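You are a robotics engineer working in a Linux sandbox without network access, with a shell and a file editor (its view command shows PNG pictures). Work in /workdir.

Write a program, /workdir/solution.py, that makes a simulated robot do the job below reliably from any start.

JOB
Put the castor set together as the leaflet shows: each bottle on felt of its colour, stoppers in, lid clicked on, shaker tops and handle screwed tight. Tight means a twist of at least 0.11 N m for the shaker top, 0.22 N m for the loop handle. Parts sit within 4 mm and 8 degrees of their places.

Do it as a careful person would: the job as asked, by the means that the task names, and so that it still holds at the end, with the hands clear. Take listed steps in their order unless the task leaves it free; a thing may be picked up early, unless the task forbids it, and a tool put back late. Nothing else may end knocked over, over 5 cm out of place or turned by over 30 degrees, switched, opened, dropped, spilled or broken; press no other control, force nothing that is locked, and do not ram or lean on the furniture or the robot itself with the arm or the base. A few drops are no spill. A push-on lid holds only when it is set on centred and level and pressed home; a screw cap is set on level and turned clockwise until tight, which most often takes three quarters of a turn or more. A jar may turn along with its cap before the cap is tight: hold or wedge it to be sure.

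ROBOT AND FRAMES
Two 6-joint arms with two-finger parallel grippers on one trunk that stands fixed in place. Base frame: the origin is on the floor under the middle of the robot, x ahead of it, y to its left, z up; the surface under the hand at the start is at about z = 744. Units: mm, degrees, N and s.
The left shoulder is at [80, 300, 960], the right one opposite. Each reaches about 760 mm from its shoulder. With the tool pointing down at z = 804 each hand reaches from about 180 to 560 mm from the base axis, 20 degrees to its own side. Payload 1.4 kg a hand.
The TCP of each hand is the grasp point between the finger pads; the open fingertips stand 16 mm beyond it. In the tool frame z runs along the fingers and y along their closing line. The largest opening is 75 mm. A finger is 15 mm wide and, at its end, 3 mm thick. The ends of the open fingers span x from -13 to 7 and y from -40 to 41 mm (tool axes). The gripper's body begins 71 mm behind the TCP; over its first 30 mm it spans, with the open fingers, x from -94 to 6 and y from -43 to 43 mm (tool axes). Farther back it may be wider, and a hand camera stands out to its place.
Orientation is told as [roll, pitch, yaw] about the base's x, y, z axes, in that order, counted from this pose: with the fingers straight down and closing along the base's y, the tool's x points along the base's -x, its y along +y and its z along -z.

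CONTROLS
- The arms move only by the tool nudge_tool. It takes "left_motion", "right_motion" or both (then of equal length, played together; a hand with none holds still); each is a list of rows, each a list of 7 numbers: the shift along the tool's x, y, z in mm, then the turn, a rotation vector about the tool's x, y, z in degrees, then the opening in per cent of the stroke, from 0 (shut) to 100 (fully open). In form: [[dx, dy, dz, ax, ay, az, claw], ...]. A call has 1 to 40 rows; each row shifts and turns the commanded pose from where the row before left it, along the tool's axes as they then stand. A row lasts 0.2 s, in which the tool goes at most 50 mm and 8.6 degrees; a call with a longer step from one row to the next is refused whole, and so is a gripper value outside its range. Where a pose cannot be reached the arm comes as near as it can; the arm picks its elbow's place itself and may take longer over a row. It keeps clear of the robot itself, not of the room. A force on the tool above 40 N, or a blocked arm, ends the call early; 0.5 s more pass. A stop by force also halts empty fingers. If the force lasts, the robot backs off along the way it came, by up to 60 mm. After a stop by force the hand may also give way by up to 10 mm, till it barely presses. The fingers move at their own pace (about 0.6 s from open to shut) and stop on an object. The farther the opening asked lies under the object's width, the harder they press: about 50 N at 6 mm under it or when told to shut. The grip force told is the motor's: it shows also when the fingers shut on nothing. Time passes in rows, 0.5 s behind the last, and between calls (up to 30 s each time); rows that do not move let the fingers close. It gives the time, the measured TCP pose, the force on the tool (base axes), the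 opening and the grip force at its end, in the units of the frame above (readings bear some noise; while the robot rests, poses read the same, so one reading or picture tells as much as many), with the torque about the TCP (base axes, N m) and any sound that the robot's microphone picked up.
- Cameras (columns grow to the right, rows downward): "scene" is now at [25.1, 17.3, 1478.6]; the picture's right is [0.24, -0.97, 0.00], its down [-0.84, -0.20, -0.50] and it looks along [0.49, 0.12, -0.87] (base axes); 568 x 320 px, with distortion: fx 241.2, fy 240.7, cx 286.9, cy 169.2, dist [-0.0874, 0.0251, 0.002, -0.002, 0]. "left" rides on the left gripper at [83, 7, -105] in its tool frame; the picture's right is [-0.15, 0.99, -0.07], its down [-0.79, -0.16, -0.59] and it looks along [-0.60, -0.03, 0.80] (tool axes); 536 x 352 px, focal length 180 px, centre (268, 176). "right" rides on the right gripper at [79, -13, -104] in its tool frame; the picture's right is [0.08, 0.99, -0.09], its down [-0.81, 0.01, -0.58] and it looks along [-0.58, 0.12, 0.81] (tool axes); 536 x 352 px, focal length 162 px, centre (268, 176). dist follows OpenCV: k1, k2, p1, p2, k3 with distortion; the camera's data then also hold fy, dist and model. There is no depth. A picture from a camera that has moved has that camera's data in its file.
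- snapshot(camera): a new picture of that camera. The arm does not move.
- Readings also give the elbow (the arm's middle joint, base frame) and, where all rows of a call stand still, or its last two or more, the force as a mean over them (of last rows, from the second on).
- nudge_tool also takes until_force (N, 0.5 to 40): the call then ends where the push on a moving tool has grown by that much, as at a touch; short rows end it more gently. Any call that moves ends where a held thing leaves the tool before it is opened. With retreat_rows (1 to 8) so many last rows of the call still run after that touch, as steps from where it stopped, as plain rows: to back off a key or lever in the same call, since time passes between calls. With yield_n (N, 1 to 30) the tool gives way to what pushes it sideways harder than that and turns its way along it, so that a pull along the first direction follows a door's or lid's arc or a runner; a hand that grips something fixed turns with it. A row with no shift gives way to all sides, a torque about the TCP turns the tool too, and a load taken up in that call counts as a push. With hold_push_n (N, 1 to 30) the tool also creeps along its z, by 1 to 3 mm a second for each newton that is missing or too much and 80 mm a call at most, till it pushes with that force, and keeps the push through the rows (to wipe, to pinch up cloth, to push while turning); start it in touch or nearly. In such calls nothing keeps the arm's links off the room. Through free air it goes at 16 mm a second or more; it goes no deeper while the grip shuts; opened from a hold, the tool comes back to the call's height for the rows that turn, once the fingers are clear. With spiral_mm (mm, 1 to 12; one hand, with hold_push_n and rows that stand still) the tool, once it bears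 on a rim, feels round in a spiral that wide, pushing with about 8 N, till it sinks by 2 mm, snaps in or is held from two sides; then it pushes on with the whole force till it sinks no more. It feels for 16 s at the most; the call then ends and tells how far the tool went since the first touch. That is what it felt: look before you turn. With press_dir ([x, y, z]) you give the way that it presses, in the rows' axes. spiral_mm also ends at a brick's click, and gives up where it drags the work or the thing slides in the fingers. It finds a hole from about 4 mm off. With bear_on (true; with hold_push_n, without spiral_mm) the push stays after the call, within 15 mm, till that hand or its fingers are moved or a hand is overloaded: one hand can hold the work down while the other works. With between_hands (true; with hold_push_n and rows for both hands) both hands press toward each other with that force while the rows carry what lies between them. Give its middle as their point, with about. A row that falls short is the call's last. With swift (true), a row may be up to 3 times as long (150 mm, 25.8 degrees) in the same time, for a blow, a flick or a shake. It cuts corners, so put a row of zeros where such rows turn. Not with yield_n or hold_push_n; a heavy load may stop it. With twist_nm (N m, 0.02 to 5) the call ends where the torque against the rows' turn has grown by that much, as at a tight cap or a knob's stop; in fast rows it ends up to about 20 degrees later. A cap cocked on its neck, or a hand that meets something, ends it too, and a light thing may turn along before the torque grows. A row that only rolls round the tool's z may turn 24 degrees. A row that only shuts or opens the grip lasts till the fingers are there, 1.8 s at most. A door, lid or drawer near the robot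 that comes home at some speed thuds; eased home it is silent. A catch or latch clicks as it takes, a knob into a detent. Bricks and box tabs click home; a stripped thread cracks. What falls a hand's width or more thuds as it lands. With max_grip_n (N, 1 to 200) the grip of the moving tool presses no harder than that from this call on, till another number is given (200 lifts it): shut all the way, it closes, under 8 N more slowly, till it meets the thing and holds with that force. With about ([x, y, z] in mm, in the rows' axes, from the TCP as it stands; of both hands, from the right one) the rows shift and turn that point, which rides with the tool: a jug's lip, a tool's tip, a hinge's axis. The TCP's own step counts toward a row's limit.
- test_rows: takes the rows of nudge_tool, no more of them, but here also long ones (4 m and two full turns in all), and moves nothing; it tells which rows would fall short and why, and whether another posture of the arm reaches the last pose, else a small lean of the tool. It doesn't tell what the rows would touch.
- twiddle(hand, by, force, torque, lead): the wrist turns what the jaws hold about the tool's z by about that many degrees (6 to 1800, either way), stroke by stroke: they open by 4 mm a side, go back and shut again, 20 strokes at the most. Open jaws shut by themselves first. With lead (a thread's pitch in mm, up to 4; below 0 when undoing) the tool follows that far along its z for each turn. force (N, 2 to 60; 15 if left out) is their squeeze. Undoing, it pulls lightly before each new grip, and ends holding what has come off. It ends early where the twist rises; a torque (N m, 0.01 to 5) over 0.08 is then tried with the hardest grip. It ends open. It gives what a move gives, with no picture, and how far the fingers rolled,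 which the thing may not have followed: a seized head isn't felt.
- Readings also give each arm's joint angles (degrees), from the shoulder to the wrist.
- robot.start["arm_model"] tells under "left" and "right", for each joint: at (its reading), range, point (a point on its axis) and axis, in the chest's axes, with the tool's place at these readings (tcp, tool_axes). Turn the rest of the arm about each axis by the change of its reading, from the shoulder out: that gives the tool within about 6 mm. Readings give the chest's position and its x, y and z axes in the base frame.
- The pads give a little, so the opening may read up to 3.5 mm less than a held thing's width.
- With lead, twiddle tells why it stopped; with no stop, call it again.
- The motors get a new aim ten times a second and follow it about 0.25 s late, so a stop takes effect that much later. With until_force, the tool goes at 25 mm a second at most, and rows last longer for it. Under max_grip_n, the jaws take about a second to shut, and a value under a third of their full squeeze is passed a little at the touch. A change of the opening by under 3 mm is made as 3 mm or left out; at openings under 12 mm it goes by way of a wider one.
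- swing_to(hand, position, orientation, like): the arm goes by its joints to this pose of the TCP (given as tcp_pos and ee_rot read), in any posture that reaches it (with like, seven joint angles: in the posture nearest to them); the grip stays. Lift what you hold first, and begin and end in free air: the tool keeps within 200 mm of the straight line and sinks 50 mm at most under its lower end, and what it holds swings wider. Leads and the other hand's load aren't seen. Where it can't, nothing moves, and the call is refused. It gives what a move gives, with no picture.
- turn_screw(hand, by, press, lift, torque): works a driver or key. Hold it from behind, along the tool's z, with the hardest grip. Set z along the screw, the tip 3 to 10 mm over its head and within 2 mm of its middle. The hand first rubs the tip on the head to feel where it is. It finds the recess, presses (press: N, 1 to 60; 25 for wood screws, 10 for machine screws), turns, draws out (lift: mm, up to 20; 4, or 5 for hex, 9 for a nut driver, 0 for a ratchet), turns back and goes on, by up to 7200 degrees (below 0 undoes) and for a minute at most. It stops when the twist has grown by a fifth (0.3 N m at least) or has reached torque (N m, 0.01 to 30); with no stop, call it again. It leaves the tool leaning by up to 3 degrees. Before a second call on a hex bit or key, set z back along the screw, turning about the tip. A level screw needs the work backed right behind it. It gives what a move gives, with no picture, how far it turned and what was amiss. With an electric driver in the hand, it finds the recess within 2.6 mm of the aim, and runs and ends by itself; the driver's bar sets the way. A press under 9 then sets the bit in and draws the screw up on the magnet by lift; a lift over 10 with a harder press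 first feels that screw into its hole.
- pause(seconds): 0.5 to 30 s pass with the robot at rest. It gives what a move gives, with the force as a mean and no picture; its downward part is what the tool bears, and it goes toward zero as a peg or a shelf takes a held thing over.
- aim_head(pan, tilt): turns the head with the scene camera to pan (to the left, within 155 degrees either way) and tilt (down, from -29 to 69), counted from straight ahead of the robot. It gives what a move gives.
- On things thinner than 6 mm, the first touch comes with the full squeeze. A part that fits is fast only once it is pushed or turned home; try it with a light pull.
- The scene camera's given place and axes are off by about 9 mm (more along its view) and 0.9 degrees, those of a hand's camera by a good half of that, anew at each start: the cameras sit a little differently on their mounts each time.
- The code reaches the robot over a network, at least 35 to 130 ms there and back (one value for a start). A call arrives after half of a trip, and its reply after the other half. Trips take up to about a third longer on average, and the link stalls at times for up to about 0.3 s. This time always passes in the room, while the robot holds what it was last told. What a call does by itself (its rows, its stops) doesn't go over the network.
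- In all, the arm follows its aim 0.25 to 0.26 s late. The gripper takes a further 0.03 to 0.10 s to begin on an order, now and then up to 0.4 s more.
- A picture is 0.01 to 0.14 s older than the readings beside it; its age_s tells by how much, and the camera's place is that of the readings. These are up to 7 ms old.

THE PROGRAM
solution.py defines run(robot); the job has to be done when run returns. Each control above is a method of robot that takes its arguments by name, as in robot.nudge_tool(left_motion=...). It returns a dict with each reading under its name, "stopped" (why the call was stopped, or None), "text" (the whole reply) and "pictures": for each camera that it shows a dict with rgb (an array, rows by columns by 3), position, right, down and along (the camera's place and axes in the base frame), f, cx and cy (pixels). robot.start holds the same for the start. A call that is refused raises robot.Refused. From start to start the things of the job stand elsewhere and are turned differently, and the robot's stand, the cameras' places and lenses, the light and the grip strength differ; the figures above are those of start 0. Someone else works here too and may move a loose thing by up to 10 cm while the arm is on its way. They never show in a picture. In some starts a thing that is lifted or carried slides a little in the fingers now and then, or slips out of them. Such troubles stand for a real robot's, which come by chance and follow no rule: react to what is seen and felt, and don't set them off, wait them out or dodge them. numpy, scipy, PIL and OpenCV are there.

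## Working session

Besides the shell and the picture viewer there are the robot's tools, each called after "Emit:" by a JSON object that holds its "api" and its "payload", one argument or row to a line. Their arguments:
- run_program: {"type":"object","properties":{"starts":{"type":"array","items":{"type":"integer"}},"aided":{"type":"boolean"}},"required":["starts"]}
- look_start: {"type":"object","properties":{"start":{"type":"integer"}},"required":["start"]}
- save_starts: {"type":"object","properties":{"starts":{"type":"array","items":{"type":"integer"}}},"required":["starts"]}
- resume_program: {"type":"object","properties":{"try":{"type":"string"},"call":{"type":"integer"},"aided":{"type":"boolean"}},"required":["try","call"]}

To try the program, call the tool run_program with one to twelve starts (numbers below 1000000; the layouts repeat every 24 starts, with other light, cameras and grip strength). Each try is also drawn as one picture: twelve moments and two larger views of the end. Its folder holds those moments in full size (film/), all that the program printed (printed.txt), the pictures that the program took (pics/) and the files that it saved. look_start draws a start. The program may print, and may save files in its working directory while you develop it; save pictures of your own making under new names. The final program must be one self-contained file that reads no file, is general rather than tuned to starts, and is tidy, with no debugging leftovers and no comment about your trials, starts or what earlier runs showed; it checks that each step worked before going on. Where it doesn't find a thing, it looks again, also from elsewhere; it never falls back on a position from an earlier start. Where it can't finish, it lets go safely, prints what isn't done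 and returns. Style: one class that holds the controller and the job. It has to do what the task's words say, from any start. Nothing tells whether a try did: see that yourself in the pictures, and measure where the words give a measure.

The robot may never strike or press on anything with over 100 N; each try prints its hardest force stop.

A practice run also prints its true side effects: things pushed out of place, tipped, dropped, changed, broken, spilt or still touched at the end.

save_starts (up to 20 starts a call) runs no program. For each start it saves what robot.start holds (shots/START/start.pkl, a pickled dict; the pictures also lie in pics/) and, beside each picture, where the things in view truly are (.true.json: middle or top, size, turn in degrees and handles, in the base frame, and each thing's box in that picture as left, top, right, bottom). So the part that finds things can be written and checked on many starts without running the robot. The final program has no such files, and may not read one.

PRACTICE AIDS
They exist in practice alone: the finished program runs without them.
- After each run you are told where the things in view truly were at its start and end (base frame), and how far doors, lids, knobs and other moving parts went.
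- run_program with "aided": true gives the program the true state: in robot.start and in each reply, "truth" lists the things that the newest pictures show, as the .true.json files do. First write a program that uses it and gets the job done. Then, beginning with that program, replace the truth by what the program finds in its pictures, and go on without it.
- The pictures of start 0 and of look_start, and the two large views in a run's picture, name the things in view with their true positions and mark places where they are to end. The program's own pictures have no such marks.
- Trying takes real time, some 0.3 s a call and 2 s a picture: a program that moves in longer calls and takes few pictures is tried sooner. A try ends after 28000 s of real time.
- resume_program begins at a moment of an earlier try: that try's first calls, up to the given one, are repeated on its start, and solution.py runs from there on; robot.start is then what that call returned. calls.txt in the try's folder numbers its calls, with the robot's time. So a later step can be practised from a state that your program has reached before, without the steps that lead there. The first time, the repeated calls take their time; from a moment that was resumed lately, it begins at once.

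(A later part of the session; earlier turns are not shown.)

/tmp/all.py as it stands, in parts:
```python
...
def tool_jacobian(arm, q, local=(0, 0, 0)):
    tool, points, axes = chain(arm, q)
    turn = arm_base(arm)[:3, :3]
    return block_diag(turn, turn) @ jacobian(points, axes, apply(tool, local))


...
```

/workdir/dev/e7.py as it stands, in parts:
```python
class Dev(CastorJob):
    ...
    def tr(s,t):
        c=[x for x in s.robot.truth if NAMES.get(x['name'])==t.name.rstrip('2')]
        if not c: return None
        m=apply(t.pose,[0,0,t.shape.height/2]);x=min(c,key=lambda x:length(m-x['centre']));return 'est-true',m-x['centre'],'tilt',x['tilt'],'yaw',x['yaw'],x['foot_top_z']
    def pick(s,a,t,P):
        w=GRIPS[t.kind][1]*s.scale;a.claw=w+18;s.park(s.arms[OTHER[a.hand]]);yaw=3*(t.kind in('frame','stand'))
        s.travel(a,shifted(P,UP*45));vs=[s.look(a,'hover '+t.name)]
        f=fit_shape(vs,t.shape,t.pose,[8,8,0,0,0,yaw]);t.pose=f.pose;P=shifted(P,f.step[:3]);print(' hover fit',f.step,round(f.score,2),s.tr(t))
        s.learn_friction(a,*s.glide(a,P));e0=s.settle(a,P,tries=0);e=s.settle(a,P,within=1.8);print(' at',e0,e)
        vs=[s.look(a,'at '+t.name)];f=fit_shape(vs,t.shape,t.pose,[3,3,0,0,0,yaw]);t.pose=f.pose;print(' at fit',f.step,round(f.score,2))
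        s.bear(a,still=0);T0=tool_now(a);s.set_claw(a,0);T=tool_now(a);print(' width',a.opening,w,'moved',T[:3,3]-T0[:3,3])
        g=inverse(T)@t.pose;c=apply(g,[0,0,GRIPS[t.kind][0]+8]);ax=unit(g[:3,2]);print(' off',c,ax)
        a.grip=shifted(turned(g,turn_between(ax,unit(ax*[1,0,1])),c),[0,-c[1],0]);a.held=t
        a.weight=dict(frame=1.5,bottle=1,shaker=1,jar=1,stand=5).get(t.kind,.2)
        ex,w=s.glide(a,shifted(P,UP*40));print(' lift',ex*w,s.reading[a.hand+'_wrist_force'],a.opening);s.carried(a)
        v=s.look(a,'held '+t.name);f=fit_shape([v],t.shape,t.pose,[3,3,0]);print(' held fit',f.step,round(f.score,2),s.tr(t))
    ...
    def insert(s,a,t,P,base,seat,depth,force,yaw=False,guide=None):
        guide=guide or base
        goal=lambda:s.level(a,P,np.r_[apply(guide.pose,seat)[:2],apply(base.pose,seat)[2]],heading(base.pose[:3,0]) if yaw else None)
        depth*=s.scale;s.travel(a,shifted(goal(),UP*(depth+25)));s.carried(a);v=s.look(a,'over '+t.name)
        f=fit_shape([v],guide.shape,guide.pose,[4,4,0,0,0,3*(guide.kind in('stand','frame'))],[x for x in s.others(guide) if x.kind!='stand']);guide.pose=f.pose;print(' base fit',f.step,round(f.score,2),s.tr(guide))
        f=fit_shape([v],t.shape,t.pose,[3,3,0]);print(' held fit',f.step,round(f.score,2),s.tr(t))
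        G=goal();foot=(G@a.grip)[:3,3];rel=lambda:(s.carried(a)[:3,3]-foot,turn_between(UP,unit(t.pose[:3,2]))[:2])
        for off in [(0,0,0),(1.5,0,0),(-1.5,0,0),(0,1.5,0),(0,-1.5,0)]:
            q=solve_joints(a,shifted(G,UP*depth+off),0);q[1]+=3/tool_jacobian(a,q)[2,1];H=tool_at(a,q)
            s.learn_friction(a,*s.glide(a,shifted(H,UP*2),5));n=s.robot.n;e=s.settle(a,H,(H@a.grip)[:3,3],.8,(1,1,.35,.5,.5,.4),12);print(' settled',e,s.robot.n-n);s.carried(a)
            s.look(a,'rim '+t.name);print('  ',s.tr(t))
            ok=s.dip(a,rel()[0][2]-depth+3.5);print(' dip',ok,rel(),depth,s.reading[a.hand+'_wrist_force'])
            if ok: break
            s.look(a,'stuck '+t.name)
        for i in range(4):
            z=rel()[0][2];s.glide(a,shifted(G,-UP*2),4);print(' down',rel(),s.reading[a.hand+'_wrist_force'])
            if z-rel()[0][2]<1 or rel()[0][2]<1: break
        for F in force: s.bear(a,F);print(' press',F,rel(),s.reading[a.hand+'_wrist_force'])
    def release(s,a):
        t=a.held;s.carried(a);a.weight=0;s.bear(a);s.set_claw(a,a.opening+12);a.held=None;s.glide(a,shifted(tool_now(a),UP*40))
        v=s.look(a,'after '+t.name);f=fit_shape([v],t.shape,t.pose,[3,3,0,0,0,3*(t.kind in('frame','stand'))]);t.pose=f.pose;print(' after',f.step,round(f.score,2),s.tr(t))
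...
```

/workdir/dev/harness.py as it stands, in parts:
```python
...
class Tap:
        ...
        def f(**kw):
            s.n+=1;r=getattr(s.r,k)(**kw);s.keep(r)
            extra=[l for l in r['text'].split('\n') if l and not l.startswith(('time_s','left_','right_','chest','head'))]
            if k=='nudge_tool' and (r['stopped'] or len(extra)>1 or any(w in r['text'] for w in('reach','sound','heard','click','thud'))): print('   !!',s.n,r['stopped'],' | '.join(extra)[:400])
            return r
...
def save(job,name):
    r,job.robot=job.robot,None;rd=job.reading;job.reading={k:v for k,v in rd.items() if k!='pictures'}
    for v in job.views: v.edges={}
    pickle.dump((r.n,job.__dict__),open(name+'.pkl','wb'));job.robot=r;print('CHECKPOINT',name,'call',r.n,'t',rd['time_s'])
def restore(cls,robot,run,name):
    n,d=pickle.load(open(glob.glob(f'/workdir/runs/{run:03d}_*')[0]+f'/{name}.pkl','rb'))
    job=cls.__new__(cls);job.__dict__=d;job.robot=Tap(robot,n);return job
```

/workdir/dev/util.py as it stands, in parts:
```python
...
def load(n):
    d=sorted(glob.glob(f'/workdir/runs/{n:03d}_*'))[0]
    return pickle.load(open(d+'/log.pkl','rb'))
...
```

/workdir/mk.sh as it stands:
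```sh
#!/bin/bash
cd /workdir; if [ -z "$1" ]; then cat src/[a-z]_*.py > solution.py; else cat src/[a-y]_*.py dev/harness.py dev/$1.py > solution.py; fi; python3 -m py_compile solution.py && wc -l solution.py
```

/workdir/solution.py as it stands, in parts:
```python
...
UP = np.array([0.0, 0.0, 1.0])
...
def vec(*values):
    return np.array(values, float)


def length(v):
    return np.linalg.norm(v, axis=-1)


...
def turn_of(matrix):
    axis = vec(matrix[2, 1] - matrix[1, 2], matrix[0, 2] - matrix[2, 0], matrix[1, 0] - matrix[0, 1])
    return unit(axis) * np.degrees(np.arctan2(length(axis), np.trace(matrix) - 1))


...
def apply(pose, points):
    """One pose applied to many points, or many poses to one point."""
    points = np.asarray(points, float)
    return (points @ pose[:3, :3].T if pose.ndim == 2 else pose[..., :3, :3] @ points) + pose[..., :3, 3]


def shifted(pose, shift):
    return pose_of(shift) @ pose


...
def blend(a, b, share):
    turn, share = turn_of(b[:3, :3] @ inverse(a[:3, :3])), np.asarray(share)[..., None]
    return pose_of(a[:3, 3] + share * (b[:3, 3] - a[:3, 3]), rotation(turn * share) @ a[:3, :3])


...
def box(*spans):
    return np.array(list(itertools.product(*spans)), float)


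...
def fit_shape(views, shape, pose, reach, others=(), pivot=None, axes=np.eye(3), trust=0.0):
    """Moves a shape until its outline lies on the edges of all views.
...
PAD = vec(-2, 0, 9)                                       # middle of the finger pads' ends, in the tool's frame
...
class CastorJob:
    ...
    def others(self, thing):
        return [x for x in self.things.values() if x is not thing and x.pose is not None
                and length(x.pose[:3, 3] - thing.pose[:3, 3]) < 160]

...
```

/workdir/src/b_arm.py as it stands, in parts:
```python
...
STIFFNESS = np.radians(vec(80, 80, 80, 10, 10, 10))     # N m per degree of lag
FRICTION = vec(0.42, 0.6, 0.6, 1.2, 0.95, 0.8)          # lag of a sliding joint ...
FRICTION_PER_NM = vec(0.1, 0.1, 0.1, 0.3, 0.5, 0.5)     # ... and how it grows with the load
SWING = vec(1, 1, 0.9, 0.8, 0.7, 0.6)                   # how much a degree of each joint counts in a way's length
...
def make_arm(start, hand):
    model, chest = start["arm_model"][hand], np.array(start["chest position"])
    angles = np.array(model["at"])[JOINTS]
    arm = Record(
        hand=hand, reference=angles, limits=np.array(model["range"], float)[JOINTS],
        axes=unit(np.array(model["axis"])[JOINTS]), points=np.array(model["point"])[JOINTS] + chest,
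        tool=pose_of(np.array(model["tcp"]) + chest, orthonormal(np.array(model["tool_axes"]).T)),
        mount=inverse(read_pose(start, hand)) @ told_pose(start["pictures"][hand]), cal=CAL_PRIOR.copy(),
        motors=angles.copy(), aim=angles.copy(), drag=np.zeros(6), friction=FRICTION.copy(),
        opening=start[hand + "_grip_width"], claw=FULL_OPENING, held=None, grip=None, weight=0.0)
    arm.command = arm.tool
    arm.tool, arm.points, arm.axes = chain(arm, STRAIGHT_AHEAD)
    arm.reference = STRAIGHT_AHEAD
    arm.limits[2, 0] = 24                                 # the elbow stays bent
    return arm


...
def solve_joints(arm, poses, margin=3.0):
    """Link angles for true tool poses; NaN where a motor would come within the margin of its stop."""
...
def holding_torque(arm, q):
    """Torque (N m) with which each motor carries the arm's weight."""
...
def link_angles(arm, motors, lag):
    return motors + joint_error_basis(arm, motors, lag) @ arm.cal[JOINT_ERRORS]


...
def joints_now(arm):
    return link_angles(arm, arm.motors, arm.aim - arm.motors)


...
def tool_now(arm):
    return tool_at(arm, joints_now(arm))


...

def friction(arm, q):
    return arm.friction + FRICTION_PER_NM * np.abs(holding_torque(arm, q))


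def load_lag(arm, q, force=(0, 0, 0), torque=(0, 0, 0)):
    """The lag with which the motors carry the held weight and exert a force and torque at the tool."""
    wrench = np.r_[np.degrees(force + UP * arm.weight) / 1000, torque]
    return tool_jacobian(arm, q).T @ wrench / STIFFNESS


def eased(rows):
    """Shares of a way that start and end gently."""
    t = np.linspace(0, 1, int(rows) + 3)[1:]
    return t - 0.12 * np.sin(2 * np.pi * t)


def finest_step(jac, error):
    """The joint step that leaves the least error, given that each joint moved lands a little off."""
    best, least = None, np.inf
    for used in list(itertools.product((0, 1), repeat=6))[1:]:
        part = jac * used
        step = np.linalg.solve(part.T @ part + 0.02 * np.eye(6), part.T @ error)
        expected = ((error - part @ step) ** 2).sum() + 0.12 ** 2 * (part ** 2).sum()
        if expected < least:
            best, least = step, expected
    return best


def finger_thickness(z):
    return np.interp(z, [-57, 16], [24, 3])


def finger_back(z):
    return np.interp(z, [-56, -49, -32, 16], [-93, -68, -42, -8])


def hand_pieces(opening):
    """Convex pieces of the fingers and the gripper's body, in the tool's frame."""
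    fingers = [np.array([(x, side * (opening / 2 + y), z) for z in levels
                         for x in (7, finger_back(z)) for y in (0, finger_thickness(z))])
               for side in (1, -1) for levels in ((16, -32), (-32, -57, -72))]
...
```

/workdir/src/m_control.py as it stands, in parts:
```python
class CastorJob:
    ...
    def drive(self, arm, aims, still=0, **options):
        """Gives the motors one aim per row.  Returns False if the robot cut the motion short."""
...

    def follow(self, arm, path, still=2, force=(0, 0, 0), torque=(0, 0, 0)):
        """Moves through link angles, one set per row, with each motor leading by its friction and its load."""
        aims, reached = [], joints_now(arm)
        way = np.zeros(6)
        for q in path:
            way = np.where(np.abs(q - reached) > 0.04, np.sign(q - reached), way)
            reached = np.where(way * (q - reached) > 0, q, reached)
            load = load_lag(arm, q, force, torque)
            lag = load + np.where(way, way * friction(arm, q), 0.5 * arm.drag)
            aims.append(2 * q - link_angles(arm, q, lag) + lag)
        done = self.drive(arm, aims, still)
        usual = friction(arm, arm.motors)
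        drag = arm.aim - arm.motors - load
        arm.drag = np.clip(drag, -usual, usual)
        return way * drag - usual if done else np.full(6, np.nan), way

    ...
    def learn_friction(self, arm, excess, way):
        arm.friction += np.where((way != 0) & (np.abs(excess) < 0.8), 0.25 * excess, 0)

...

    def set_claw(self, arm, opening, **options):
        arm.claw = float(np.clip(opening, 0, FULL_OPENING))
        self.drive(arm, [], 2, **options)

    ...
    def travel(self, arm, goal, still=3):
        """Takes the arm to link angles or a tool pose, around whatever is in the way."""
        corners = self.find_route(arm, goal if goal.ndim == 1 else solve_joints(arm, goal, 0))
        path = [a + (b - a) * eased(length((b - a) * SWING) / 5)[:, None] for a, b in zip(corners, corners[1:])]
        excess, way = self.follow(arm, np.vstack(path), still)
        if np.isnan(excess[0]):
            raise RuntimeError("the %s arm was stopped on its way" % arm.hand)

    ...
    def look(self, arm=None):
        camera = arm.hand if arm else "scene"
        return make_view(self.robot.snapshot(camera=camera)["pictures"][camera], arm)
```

View /workdir/v.png

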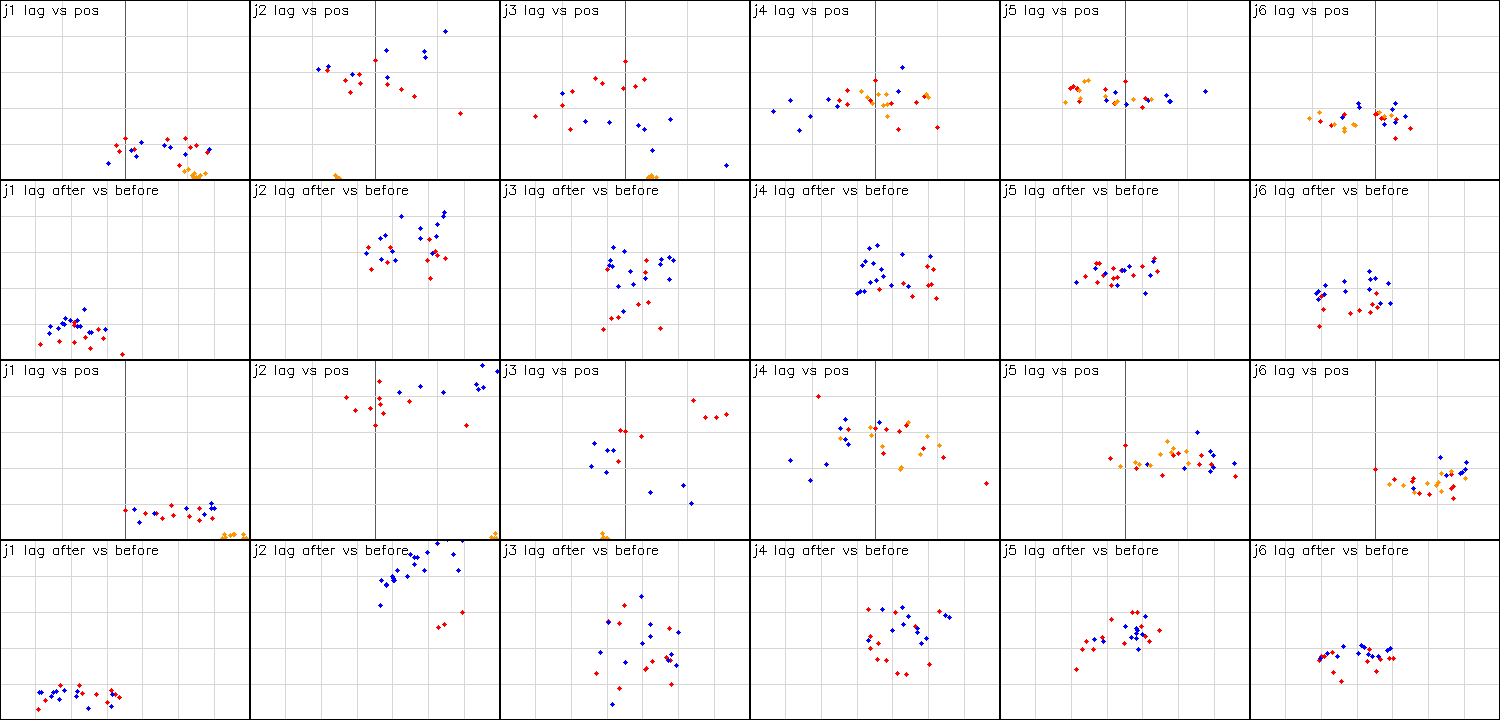

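```bash
cd /workdir/dev && export OPENBLAS_NUM_THREADS=1 && cat > a19.py <<'E'
from lib import *
o=load(13);n,d=pickle.load(open('/workdir/runs/011_start0/cal.pkl','rb'));a=d['arms']['left']
for ip in (0,1):
    R=[]
    for ty in 'Aa':
        L=np.array([x[5]-x[6] for x in o if x[:2]==(ip,ty)]);R.append(L-L.mean(0))
    R=np.vstack(R);J=tool_jacobian(a,o[ip*52][6]);C=R@J.T
    print(np.corrcoef(R.T));print('cart std',C.std(0),'if independent',np.sqrt((J**2)@R.var(0)))
    if ip==0: print(np.c_[R,C])
E
python3 a19.py; sed -n '100,103p' ../runs/013_start0/calls.txt
```

```text
[[ 1.    0.02 -0.08  0.13  0.58  0.88]
 [ 0.02  1.   -0.9   0.81  0.01  0.14]
 [-0.08 -0.9   1.   -0.91  0.04 -0.11]
 [ 0.13  0.81 -0.91  1.   -0.03  0.07]
 [ 0.58  0.01  0.04 -0.03  1.    0.41]
 [ 0.88  0.14 -0.11  0.07  0.41  1.  ]]
cart std [0.53 0.6  0.53 0.09 0.16 0.05] if independent [1.57 0.75 1.74 0.12 0.39 0.14]
[[ 0.12  0.33 -0.42  0.32  0.17  0.1   0.45 -0.44 -0.2   0.18  0.19  0.02]
 [ 0.11 -0.07 -0.08  0.18  0.05  0.11 -0.48 -0.61  0.76  0.04  0.02  0.  ]
 [ 0.12 -0.4   0.52 -0.36  0.08  0.1  -0.84 -0.48  0.14  0.01 -0.25 -0.01]
 [ 0.03  0.01 -0.01 -0.02  0.06  0.04  0.09 -0.06 -0.05  0.05 -0.02  0.02]
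 [-0.05 -0.11  0.33 -0.33  0.09  0.02 -0.01  0.62 -0.76  0.06 -0.12  0.09]
 [-0.03  0.14 -0.17  0.1  -0.07 -0.06  0.33 -0.04 -0.09 -0.04  0.07 -0.04]
 [-0.    0.   -0.12  0.05 -0.11  0.03  0.29 -0.39  0.52 -0.12 -0.05  0.01]
 [ 0.02  0.19 -0.2   0.01  0.06 -0.01  0.79 -0.1  -0.32  0.06 -0.   -0.02]
 [-0.25  0.06 -0.05  0.04 -0.19 -0.24  0.21  1.25 -0.17 -0.13  0.09 -0.03]
 [-0.07 -0.16  0.19  0.01 -0.14 -0.1  -0.84  0.24  0.15 -0.11  0.06 -0.06]
 [-0.12 -0.13  0.05 -0.05 -0.04 -0.13  0.16  0.74  0.64 -0.03 -0.13 -0.02]
 [-0.08 -0.4   0.49 -0.5   0.04 -0.13  0.1   0.74  0.34 -0.01 -0.41 -0.04]
 [ 0.07 -0.03  0.13 -0.16 -0.08  0.13 -0.03 -0.77 -0.38 -0.11 -0.05  0.04]
 [-0.03  0.24 -0.52  0.38  0.04 -0.05  0.75  0.19  0.78  0.07  0.1  -0.01]
 [ 0.05  0.21 -0.31  0.12 -0.1   0.16  0.76 -0.86  0.12 -0.13  0.03  0.08]
 [ 0.18 -0.12  0.08  0.04  0.08  0.06 -0.69 -0.86  0.34  0.07 -0.01 -0.1 ]
 [-0.01  0.13  0.1  -0.03  0.03  0.05 -0.34  0.2  -1.27  0.06  0.19  0.07]
 [-0.05  0.1  -0.01  0.19  0.02 -0.08 -0.7   0.6  -0.58  0.09  0.27 -0.02]]
[[ 1.   -0.2   0.08 -0.    0.62  0.16]
 [-0.2   1.   -0.71  0.52 -0.13 -0.08]
 [ 0.08 -0.71  1.   -0.88  0.25  0.12]
 [-0.    0.52 -0.88  1.   -0.16 -0.07]
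 [ 0.62 -0.13  0.25 -0.16  1.    0.35]
 [ 0.16 -0.08  0.12 -0.07  0.35  1.  ]]
cart std [0.55 0.52 1.04 0.12 0.16 0.14] if independent [1.65 0.8  2.52 0.14 0.46 0.15]
100 164.5 s nudge_tool
101 166.3 s nudge_tool
102 168.0 s nudge_tool
103 169.8 s nudge_tool
```

```bash
cd /workdir
python3 - <<'E'
b=open('src/b_arm.py').read()
b=b.replace('drag=np.zeros(6), friction=FRICTION.copy(),','way=np.ones(6),\n        lags=np.r_[FRICTION, np.zeros(7)], lag_doubt=np.diag(np.r_[np.full(12, 0.2 ** 2), 0]),').replace(', weight=0.0)',')')
b=b.replace('FRICTION = vec(0.42, 0.6, 0.6, 1.2, 0.95, 0.8) ','FRICTION = vec(0.42, 0.5, 0.6, 1.1, 1.0, 0.85)').replace('vec(0.1, 0.1, 0.1, 0.3, 0.5, 0.5)   ','vec(0.1, 0.125, 0.1, 0.4, 0.5, 0.5) ')
i,j=b.index('def friction(arm'),b.index('def eased')
b=b[:i]+'''def friction(arm, q):
    return arm.lags[:6] + FRICTION_PER_NM * np.abs(holding_torque(arm, q))


def push_lag(arm, q, force, local=(0, 0, 0)):
    """The lag with which the motors exert a force at a point of the tool."""
    return tool_jacobian(arm, q, local)[:3].T @ np.degrees(force) / 1000 / STIFFNESS


def weight_lag(arm, q):
    return push_lag(arm, q, UP, apply(arm.grip, UP * arm.held.shape.height / 2)) if arm.held else np.zeros(6)


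def resting_lag(arm, q):
    return arm.lags[6:12] + arm.lags[12] * weight_lag(arm, q)


def expect_weight(arm, weight):
    arm.lag_doubt[12], arm.lag_doubt[:, 12] = 0, 0
    arm.lags[12], arm.lag_doubt[12, 12] = weight, (0.4 * weight) ** 2


def learn_lags(arm, slid):
    """Kalman update of friction, bias and held weight from the joints that have just slid freely."""
    q = joints_now(arm)
    spread = np.linalg.pinv(tool_jacobian(arm, q)) * AIM_NOISE
    noise = (spread @ spread.T + 0.06 ** 2 * np.eye(6))[slid][:, slid]
    model = np.c_[np.diag(arm.way), np.eye(6), weight_lag(arm, q)][slid]
    surprise = (arm.aim - arm.motors - arm.way * friction(arm, q) - resting_lag(arm, q))[slid]
    weight = inverse(model @ arm.lag_doubt @ model.T + noise)
    if surprise @ weight @ surprise < 80:
        gain = arm.lag_doubt @ model.T @ weight
        arm.lags += gain @ surprise
        arm.lag_doubt -= gain @ model @ arm.lag_doubt
    arm.lag_doubt[6:12, 6:12] += 0.02 ** 2 * np.eye(6)


def aim_for(arm, q, lead):
    """The motors' aim that holds the links at q while leading them by so many degrees."""
    lag = lead + resting_lag(arm, q)
    return 2 * q - link_angles(arm, q, lag) + lag


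'''+b[j:]
i,j=b.index('def finest_step'),b.index('def finger_thickness')
b=b[:i]+'''def run_up(jac):
    """A small step of all joints that lowers the tool a little and hardly moves it sideways."""
    steps = box(*[(1, -1)] * 6) * RUN_UP
    steps = steps[steps[:, 0] > 0]
    shifts = [(steps * group) @ jac[:3].T for group in (PITCH_JOINTS, ~PITCH_JOINTS)]
    return steps[sum(length(shift[:, :2]) + 3 * np.maximum(shift[:, 2], 0) for shift in shifts).argmin()]


'''+b[j:]
b=b.replace('SWING = ','''AIM_NOISE = vec(0.55, 0.55, 0.55, 0.1, 0.1, 0.1)        # scatter of the tool's aim from call to call
RUN_UP = vec(0.5, 0.7, 1.0, 1.0, 0.7, 0.7)              # the least step that surely makes a joint slide
PITCH_JOINTS = vec(0, 1, 1, 1, 0, 0) > 0
SWING = ''',1)
open('src/b_arm.py','w').write(b)
m=open('src/m_control.py').read()
i,j=m.index('    def follow('),m.index('    def set_claw')
m=m[:i]+'''    def follow(self, arm, path, still=2, force=0.0, free=True):
        """Moves through link angles, one set per row, with each motor leading by its friction."""
        aims, reached, run = [], joints_now(arm), np.zeros(6)
        for q in path:
            moves = np.abs(q - reached) > np.where(arm.way * (q - reached) > 0, 0.03, 0.15)
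            way = np.where(moves, np.sign(q - reached), arm.way)
            run = run * (way == arm.way) + moves * np.abs(q - reached)
            arm.way, reached = way, np.where(moves, q, reached)
            lead = way * friction(arm, q) * np.where(run > 0, 1, HOLDING_LEAD)
            aims.append(aim_for(arm, q, lead + (push_lag(arm, q, -UP * force, PAD) if force else 0)))
        doubt = min(np.abs(path[-1] - joints_now(arm)).max() / 20, 1)
        arm.lag_doubt += doubt * np.diag(np.r_[np.full(6, 0.04), 0.04, 0.1, 0.1, 0.1, 0.05, 0.05, 0] ** 2)
        done = self.drive(arm, aims, still)
        if done and free and still:
            learn_lags(arm, run > RUN_UP)
        return done

    def glide(self, arm, goal, speed=8.0, **options):
        """Moves the tool along a straight line, at about that many mm per row."""
        now = tool_now(arm)
        far = max(length(goal[:3, 3] - now[:3, 3]), 3 * length(turn_of(goal[:3, :3] @ now[:3, :3].T)))
        path = solve_joints(arm, blend(now, goal, eased(far / speed)), -3)
        if np.isnan(path).any():
            raise RuntimeError("a pose is out of reach")
        return self.follow(arm, path, **options)

    def settle(self, arm, goal, local=PAD, within=1.0, tries=7, fresh=False):
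        """Brings a point of the tool to within so many mm sideways of where the goal has it.

        A sticking joint makes no small steps, so the joints that are off back away and come again.
        """
        q = solve_joints(arm, goal, -3)
        if np.isnan(q[0]):
            raise RuntimeError("a pose is out of reach")
        jac = tool_jacobian(arm, q, local)
        step, allowed = run_up(jac), vec(within, within, within + 0.7, 1.2, 1.2, 1.2)
        for attempt in range(tries):
            now = joints_now(arm)
            off = sum(group * (length(jac @ ((q - now) * group) / allowed) > 1 or fresh and not attempt)
                      for group in (PITCH_JOINTS, ~PITCH_JOINTS)) > 0
            if not off.any():
                break
            arm.way = np.where(off, np.sign(step), arm.way)
            lead = arm.way * friction(arm, q)
            aims = [aim_for(arm, np.where(off, q - step * back, now), lead * np.where(off, side, HOLDING_LEAD))
                    for back, side in ((1, -1), (1, -1), (1, 1), (0, 1))]
            if self.drive(arm, aims, 2):
                learn_lags(arm, off)
        return jac @ (q - joints_now(arm))

    def bear(self, arm, force=0.0, still=1):
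        """Presses down with a force without moving; with none, the arm rests on its friction."""
        q = joints_now(arm)
        aim = aim_for(arm, q, push_lag(arm, q, -UP * force, PAD) + self.holding_lead(arm) * ~PITCH_JOINTS)
        self.drive(arm, np.linspace(arm.aim, aim, 2 + int(force / 8))[1:], still)

    def holding_lead(self, arm):
        return HOLDING_LEAD * arm.way * friction(arm, arm.motors)

    def dip(self, arm, depth, push=1.0):
        """Lowers the tool by the shoulder alone, which keeps it on its line.  Returns False at a touch."""
        level = tool_now(arm)[2, 3] - depth
        for extra in (0.1, 0.5 * push, push):
            q, lead = joints_now(arm), self.holding_lead(arm)
            q[1] -= (tool_now(arm)[2, 3] - level) / tool_jacobian(arm, q)[2, 1]
            arm.way[1], lead[1] = 1, friction(arm, q)[1] + extra
            self.drive(arm, [aim_for(arm, q, lead)], 1)
            if tool_now(arm)[2, 3] < level + 1:
                return True
        return False

'''+m[j:]
m=m.replace('''        excess, way = self.follow(arm, np.vstack(path), still)
        if np.isnan(excess[0]):''','''        if not self.follow(arm, np.vstack(path), still):''')
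open('src/m_control.py','w').write(m)
b=open('src/b_arm.py').read().replace('AIM_NOISE = ','HOLDING_LEAD = 0.55                                     # share of it that keeps a resting joint\'s play taken up\nAIM_NOISE = ',1);open('src/b_arm.py','w').write(b)
h=open('dev/harness.py').read().replace("job.robot=Tap(robot,n);return job","""job.robot=Tap(robot,n)
    for a in job.arms.values():
        if not hasattr(a,'lags'): a.way=np.ones(6);a.lags=np.r_[FRICTION, np.zeros(7)];a.lag_doubt=np.diag(np.r_[np.full(12, 0.2 ** 2), 0])
    return job""");open('dev/harness.py','w').write(h)
e=open('dev/e7.py').read()
e=e.replace("s.learn_friction(a,*s.glide(a,P));e0=s.settle(a,P,tries=0);e=s.settle(a,P,within=1.8);print(' at',e0,e)","s.glide(a,P);n=s.robot.n;e0=s.settle(a,P,tries=0);e=s.settle(a,P,within=1.5);print(' at',e0,e,s.robot.n-n)")
e=e.replace("a.weight=dict(frame=1.5,bottle=1,shaker=1,jar=1,stand=5).get(t.kind,.2)","expect_weight(a,dict(frame=3,bottle=1.3,shaker=1.2,jar=1.2,stand=7).get(t.kind,.3))")
e=e.replace("ex,w=s.glide(a,shifted(P,UP*40));print(' lift',ex*w,","s.glide(a,shifted(P,UP*40));print(' lift',a.lags,")
e=e.replace("a.weight=0;","expect_weight(a,0);")
e=e.replace("s.learn_friction(a,*s.glide(a,shifted(H,UP*2),5));n=s.robot.n;e=s.settle(a,H,(H@a.grip)[:3,3],.8,(1,1,.35,.5,.5,.4),12);","s.glide(a,shifted(H,UP*4),5);n=s.robot.n;e=s.settle(a,H,a.grip[:3,3],.6,fresh=True);")
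e=e.replace("s.look(a,'rim '+t.name);print('  ',s.tr(t))","v=s.look(a,'rim '+t.name);f=fit_shape([v],t.shape,t.pose,[3,3,0]);g=fit_shape([v],guide.shape,guide.pose,[3,3,0],[x for x in s.others(guide) if x.kind!='stand']);print('   held',f.step[:2],round(f.score,2),'guide',g.step[:2],round(g.score,2),s.tr(t))")
e=e.replace("for i in range(4):\n            z=rel()[0][2];s.glide(a,shifted(G,-UP*2),4);","for i in range(7):\n            z=rel()[0][2];s.glide(a,shifted(G,UP*max(z-12,-2)),4,free=False,still=0);")
e=e.replace("        if not c: return None","        if not c: return ''").replace("return 'est-true',m-x['centre'],'tilt',x['tilt'],'yaw',x['yaw'],x['foot_top_z']","return f\"est-true {m-x['centre']} tilt {x['tilt']} yaw {x['yaw']} {x['foot_top_z']}\"")
open('dev/e7.py','w').write(e)
E
./mk.sh e7
```

```text
1105 solution.py
```

Emit:
{"api": "resume_program", "payload": {
  "try": "011_start0",
  "call": 93,
  "aided": true
}}

```text
start 0: the program ran to its end; ended at 408 s after 163 calls; force stops 0; side effects: none; picture: runs/014_start0/film.png
truly, at the start (base frame, mm): castor stand middle [485.0, 175.0, 788.0], turned 105.0 degrees; bottle frame middle [377.0, -186.0, 759.0], turned 10.0 degrees; red vinegar bottle middle [384.0, 407.0, 800.0], turned 62.0 degrees; yellow oil bottle middle [278.0, 338.0, 800.0], turned -9.0 degrees; green pepper shaker middle [431.0, 451.0, 792.0], turned 131.0 degrees; white salt shaker middle [252.0, 416.0, 792.0], turned 66.0 degrees; blue mustard jar middle [616.0, 405.0, 788.0], turned -3.0 degrees; glass stopper middle [642.0, -122.0, 767.0], turned 47.0 degrees; glass stopper middle [503.0, -217.0, 767.0], turned -47.0 degrees; shaker top middle [411.0, -61.0, 756.0], turned 122.0 degrees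; shaker top middle [324.0, -51.0, 756.0], turned -51.0 degrees; mustard lid middle [336.0, 132.0, 761.0], turned -24.0 degrees; loop handle middle [619.0, -1.0, 755.0], turned -53.0 degrees; stopper holder middle [605.0, -198.0, 759.0], turned -52.0 degrees
truly, at the end (base frame, mm): castor stand middle [485.0, 175.0, 788.0], turned 105.0 degrees; bottle frame middle [487.0, 170.0, 808.0], turned 33.0 degrees; red vinegar bottle middle [429.0, 196.0, 817.0], turned 16.0 degrees; yellow oil bottle middle [488.0, 234.0, 817.0], turned -46.0 degrees; green pepper shaker middle [541.0, 191.0, 809.0], turned 176.0 degrees; white salt shaker middle [448.0, 129.0, 809.0], turned -25.0 degrees; blue mustard jar middle [517.0, 126.0, 805.0], turned -18.0 degrees; glass stopper middle [642.0, -122.0, 767.0], turned 47.0 degrees; glass stopper middle [503.0, -217.0, 767.0], turned -47.0 degrees; shaker top middle [411.0, -61.0, 756.0], turned 122.0 degrees; shaker top middle [324.0, -51.0, 756.0], turned -51.0 degrees; mustard lid middle [336.0, 132.0, 761.0], turned -24.0 degrees; loop handle middle [619.0, -1.0, 755.0], turned -53.0 degrees; leaflet middle [786.0, 94.0, 876.0], turned -85.0 degrees; stopper holder middle [605.0, -198.0, 759.0], turned -52.0 degrees
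   0.   0.   0.  -0.9  0. ] 0.34 est-true [-3.8  5.2  2.8] tilt 0 yaw 34.0 [793.0, 823.0]
 held fit [0.6 0.5 0.  0.  0.  0.  0. ] 0.56 est-true [ 1.7 -1.6 -0.5] tilt 1 yaw -25.0 [826.0, 924.0]
 settled [ 0.2  0.5 -0.7  0.1 -0.1 -0.2] 4
   held [0.5 0.6] 0.58 guide [ 0.6 -0.5] 0.29 est-true [ 2.2 -1.3 -0.1] tilt 1 yaw -25.0 [806.0, 904.0]
 dip True (array([-1. , -0.3, 33.6]), array([0. , 0.4])) 36.644444444444446 [-2.7, 2.5, -0.1]
 down (array([ 0.4,  0.5, 22.5]), array([ 0.2, -0. ])) [0.7, -0.3, 1.5]
 down (array([ 0.7,  0.3, 10.6]), array([ 0. , -0.3])) [-0.2, -0.2, 1.8]
 down (array([ 1.3,  0. , -0.1]), array([-0.1, -0.5])) [0.6, 1.2, 1.9]
 press 8 (array([ 0.9, -1.7, -0.5]), array([-0.4, -0.5])) [2.8, -0.2, 3.9]
 after [-5.7  2.4  0.   0.   0.   0.   0. ] 0.45 est-true [-5.5  1.6  5. ] tilt 0 yaw -25.0 [761.0, 858.0]
green left cost 12.1 tilt 10.0 az 30.0 75.0 plan 0.3 call 225 353.5
 hover fit [2.4 1.5 0.  0.  0.  0.  0. ] 0.38 est-true [1.9 1.1 0.6] tilt 0 yaw 131.0 [744.0, 841.0]
 at [ 1.3 -0.7 -0.1  0.1  0.2 -0.3] [ 1.3 -0.7 -0.1  0.1  0.2 -0.3] 0
 at fit [-0.5  0.5  0.   0.   0.   0.   0. ] 0.42
 width 24.8 25.866666666666667 moved [0.1 0.  0.1]
 off [-2.6 -0.6  9.2] [-0.2 -0.  -1. ]
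 lift [ 0.3  0.4  0.7  1.   1.1  0.9 -0.   0.  -0.5  0.  -0.1 -0.   1.2] [-0.5, 0.3, -4.6] 24.8
 held fit [-0.9 -0.5  0.   0.   0.   0.   0. ] 0.42 est-true [0.8 1.3 0.3] tilt 1 yaw 131.0 [782.0, 879.0]
solution.py:191: RuntimeWarning: invalid value encountered in divide
  lean = np.angle(span / (upper + fore * np.exp(1j * elbow)))
 base fit [-0.3  0.8  0.   0.   0.  -0.8  0. ] 0.61 est-true [-4.1  6.   2.8] tilt 0 yaw 33.0 [793.0, 823.0]
 held fit [-0.8 -0.4  0.   0.   0.   0.   0. ] 0.43 est-true [0.1 1.6 0.6] tilt 1 yaw 131.0 [824.0, 922.0]
 settled [ 2.9  2.3  0.5 -0.  -0.3  0. ] 7
   held [-0.4 -1.2] 0.48 guide [-0.1 -3.1] 0.37 est-true [ 0.   1.1 -0.3] tilt 0 yaw 176.0 [806.0, 903.0]
 dip True (array([-0.6, -1.8, 32.8]), array([0.2, 0. ])) 36.644444444444446 [0.4, 0.8, 1.0]
 down (array([ 0.4, -0.8, 20.4]), array([ 0.1, -0.2])) [8.5, -2.9, -0.6]
 down (array([-1.1, -0.4,  7.6]), array([0.2, 0.1])) [3.6, -1.1, -0.6]
 down (array([ 1.1, -0.8,  1.6]), array([ 0.1, -0.2])) [6.8, -1.6, 0.4]
 down (array([ 0.3, -1. , -1.5]), array([-0.1, -0. ])) [10.5, -3.4, 0.3]
 press 8 (array([-0.5, -1.1, -6.2]), array([0. , 0.2])) [-2.7, 0.2, 1.5]
 after [2.  1.5 0.  0.  0.  0.  0. ] 0.35 est-true [ 1.8  1.9 -0.7] tilt 0 yaw 176.0 [761.0, 858.0]
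CHECKPOINT bottles call 256 t 408.2
```

```bash
cd /workdir; sed 's/array//g' runs/014_start0/printed.txt | head -60 | cut -c1-170
```

```text
frame left cost 7.2 tilt 30.0 az -60.0 -15.0 plan 0.9 call 94 151.7
 hover fit [ 0.7  0.1  0.   0.   0.  -0.2  0. ] 0.57 est-true [-0.6  5.4 -0.6] tilt 0 yaw 10.0 [744.0, 774.0]
 at [ 2.1  0.1  1.4 -0.1 -0.1  0. ] [-0.2 -0.3 -0.3 -0.1 -0.1  0. ] 2
 at fit [-0.1 -0.1  0.   0.   0.   0.   0. ] 0.49
 width 24.2 25.866666666666667 moved [-0.3 -0.2 -0. ]
 off [-1.1 -0.4 10.6] [-0.5  0.  -0.9]
 lift [ 0.4  0.6  0.6  1.1  1.   0.9 -0.  -0.3 -0.1 -0.1 -0.  -0.   4.4] [0.6, -0.5, -7.6] 23.9
 held fit [-0.3  0.8  0.   0.   0.   0.   0. ] 0.43 est-true [0.9 5.5 0.4] tilt 1 yaw 10.0 [767.0, 803.0]
 base fit [ 0.2 -0.2  0.   0.   0.  -0.3  0. ] 0.55 est-true [-0.   0.1  1.2] tilt 0 yaw 105.0 [744.0, 833.0]
 held fit [-0.8  0.9  0.   0.   0.   0.   0. ] 0.38 est-true [-3.8  3.5  3.1] tilt 0 yaw 35.0 [857.0, 888.0]
 settled [ 0.1 -0.5  0.3 -0.  -0.2 -0.1] 2
   held [-1.1  1.2] 0.36 guide [0.6 0.2] 0.55 est-true [-3.4  4.4  2.3] tilt 0 yaw 34.0 [833.0, 864.0]
 dip True (([-0.7,  0.6, 37.2]), ([0.2, 0.5])) 40.955555555555556 [-3.7, 1.0, -2.8]
 down (([ 0.3, -0.2, 26.6]), ([-0. , -0.2])) [0.2, 0.9, -0.2]
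 down (([ 0.3,  0.2, 15.3]), ([ 0.1, -0. ])) [0.2, 0.5, -0.7]
 down (([0.5, 0.2, 4.4]), ([ 0.1, -0.1])) [0.4, 1.5, -2.3]
 down (([0.7, 0.2, 2.9]), ([ 0.1, -0.1])) [0.0, 2.2, 4.2]
 down (([0.7, 0.1, 2.8]), ([ 0.1, -0.1])) [-0.5, 1.3, 3.9]
 press 8 (([ 1. , -0.4,  3.1]), ([-0. , -0.2])) [1.0, 0.6, 4.3]
 after [-0.4  1.1  0.   0.   0.   1.   0. ] 0.41 est-true [-3.5  4.8  2.8] tilt 0 yaw 34.0 [793.0, 823.0]
yellow left cost 6.1 tilt 10.0 az 15.0 -15.0 plan 0.6 call 121 196.8
 hover fit [0.9 0.2 0.  0.  0.  0.  0. ] 0.31 est-true [-0.2 -0.1 -0.1] tilt 0 yaw -9.0 [744.0, 856.0]
 at [ 1.4  0.7  0.5  0.2 -0.  -0.4] [-0.5  0.8 -0.   0.3  0.1 -0.3] 1
 at fit [-0.1 -1.1  0.   0.   0.   0.   0. ] 0.39
 width 21.7 21.555555555555554 moved [-0.1  0.1 -0.1]
 off [-1.1 -0.2  8.4] [-0.2 -0.  -1. ]
 lift [ 0.4  0.5  0.7  1.1  1.1  1.  -0.   0.1 -0.4 -0.   0.1  0.   1.4] [0.1, 0.2, -4.3] 21.7
 held fit [2.4 0.4 0.  0.  0.  0.  0. ] 0.4 est-true [-0.4 -1.3  0.3] tilt 0 yaw -9.0 [783.0, 895.0]
 base fit [-0.4  0.4  0.   0.   0.  -0.1  0. ] 0.4 est-true [-3.9  5.2  2.8] tilt 0 yaw 34.0 [793.0, 823.0]
 held fit [3.  1.1 0.  0.  0.  0.  0. ] 0.47 est-true [-1.4 -1.2  0.5] tilt 0 yaw -39.0 [826.0, 938.0]
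 settled [ 0.4  0.3  0.5 -0.1  0.2 -0. ] 3
   held [1.7 0.7] 0.43 guide [ 0.5 -0. ] 0.43 est-true [-0.9 -1.1  0.3] tilt 1 yaw -39.0 [805.0, 917.0]
 dip True (([-2.4, -0.1, 31.2]), ([0.1, 0.5])) 36.644444444444446 [-4.0, -0.3, -1.8]
 down (([-0.8, -0.7, 18.4]), ([0.1, 0.2])) [1.3, 0.2, 1.6]
 down (([-0.1, -0.5,  5. ]), ([0.1, 0.1])) [1.2, 0.9, 0.9]
 down (([-0.4, -0.3, -0.8]), ([0.1, 0.2])) [0.6, -1.2, 1.6]
 press 8 (([-1.7, -1.1, -5.2]), ([-0. ,  0.4])) [-1.1, 0.7, 1.1]
 after [2.5 2.1 0.  0.  0.  0.  0. ] 0.27 est-true [ 1.3  1.4 -0.1] tilt 0 yaw -39.0 [761.0, 873.0]
red left cost 6.1 tilt 10.0 az 15.0 -30.0 plan 0.6 call 147 234.3
 hover fit [-0.   0.4  0.   0.   0.   0.   0. ] 0.38 est-true [ 0.3 -0.2 -0.7] tilt 0 yaw 62.0 [744.0, 856.0]
 at [ 1.1 -0.8  0.6  0.1 -0.1 -0.4] [ 1.1 -0.8  0.6  0.1 -0.1 -0.4] 0
 at fit [0.6 1.6 0.  0.  0.  0.  0. ] 0.42
 width 21.4 21.555555555555554 moved [0.  0.1 0.1]
 off [-4.1  0.8  8.3] [-0.2 -0.  -1. ]
 lift [ 0.4  0.5  0.7  1.1  1.1  1.   0.  -0.  -0.5 -0.  -0.  -0.1  1.2] [-0.8, 1.5, -4.9] 21.4
 held fit [0.2 1.3 0.  0.  0.  0.  0. ] 0.48 est-true [ 0.6  0.  -0.1] tilt 0 yaw 62.0 [785.0, 897.0]
 base fit [-0.5 -0.4  0.   0.   0.   1.   0. ] 0.45 est-true [-4.4  4.8  2.8] tilt 0 yaw 35.0 [793.0, 823.0]
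 held fit [ 1.2 -0.4  0.   0.   0.   0.   0. ] 0.53 est-true [-0.  -1.1 -1.4] tilt 0 yaw 16.0 [827.0, 939.0]
 settled [ 0.1 -0.1 -0.7 -0.1  0.2 -0.2] 3
   held [ 1.  -0.2] 0.54 guide [ 0.5 -0.3] 0.47 est-true [ 0.  -1.3 -0.5] tilt 1 yaw 17.0 [807.0, 920.0]
 dip True (([-1.5,  0.5, 32.9]), ([0.3, 0.6])) 36.644444444444446 [-3.8, 2.0, -1.3]
 down (([ 0.3, -0.9, 21.7]), ([-0.1,  0. ])) [1.1, -0.6, 1.1]
 down (([-0.7, -1. , 10.6]), ([-0.1,  0.2])) [0.1, -0.4, 0.9]
 down (([ 0.7, -0.3, -1.6]), ([-0. ,  0.1])) [0.6, -0.1, 1.6]
 press 8 (([ 0.6, -0.4, -4.3]), ([0.2, 0.2])) [-0.4, 1.0, 0.7]
 after [-1.2  1.6  0.   0.   0.   0.   0. ] 0.4 est-true [-0.9 -0.   0.8] tilt 0 yaw 16.0 [761.0, 873.0]
blue left cost 7.0 tilt 30.0 az 0.0 -15.0 plan 0.3 call 171 268.5
 hover fit [0.  0.4 0.  0.  0.  0.  0. ] 0.45 est-true [2.8 1.5 0.3] tilt 0 yaw -3.0 [744.0, 832.0]
 at [ 0.4 -0.6 -0.3 -0.  -0.  -0.1] [ 0.4 -0.6 -0.3 -0.  -0.  -0.1] 0
 at fit [ 0.2 -1.6  0.   0.   0.   0.   0. ] 0.51
```

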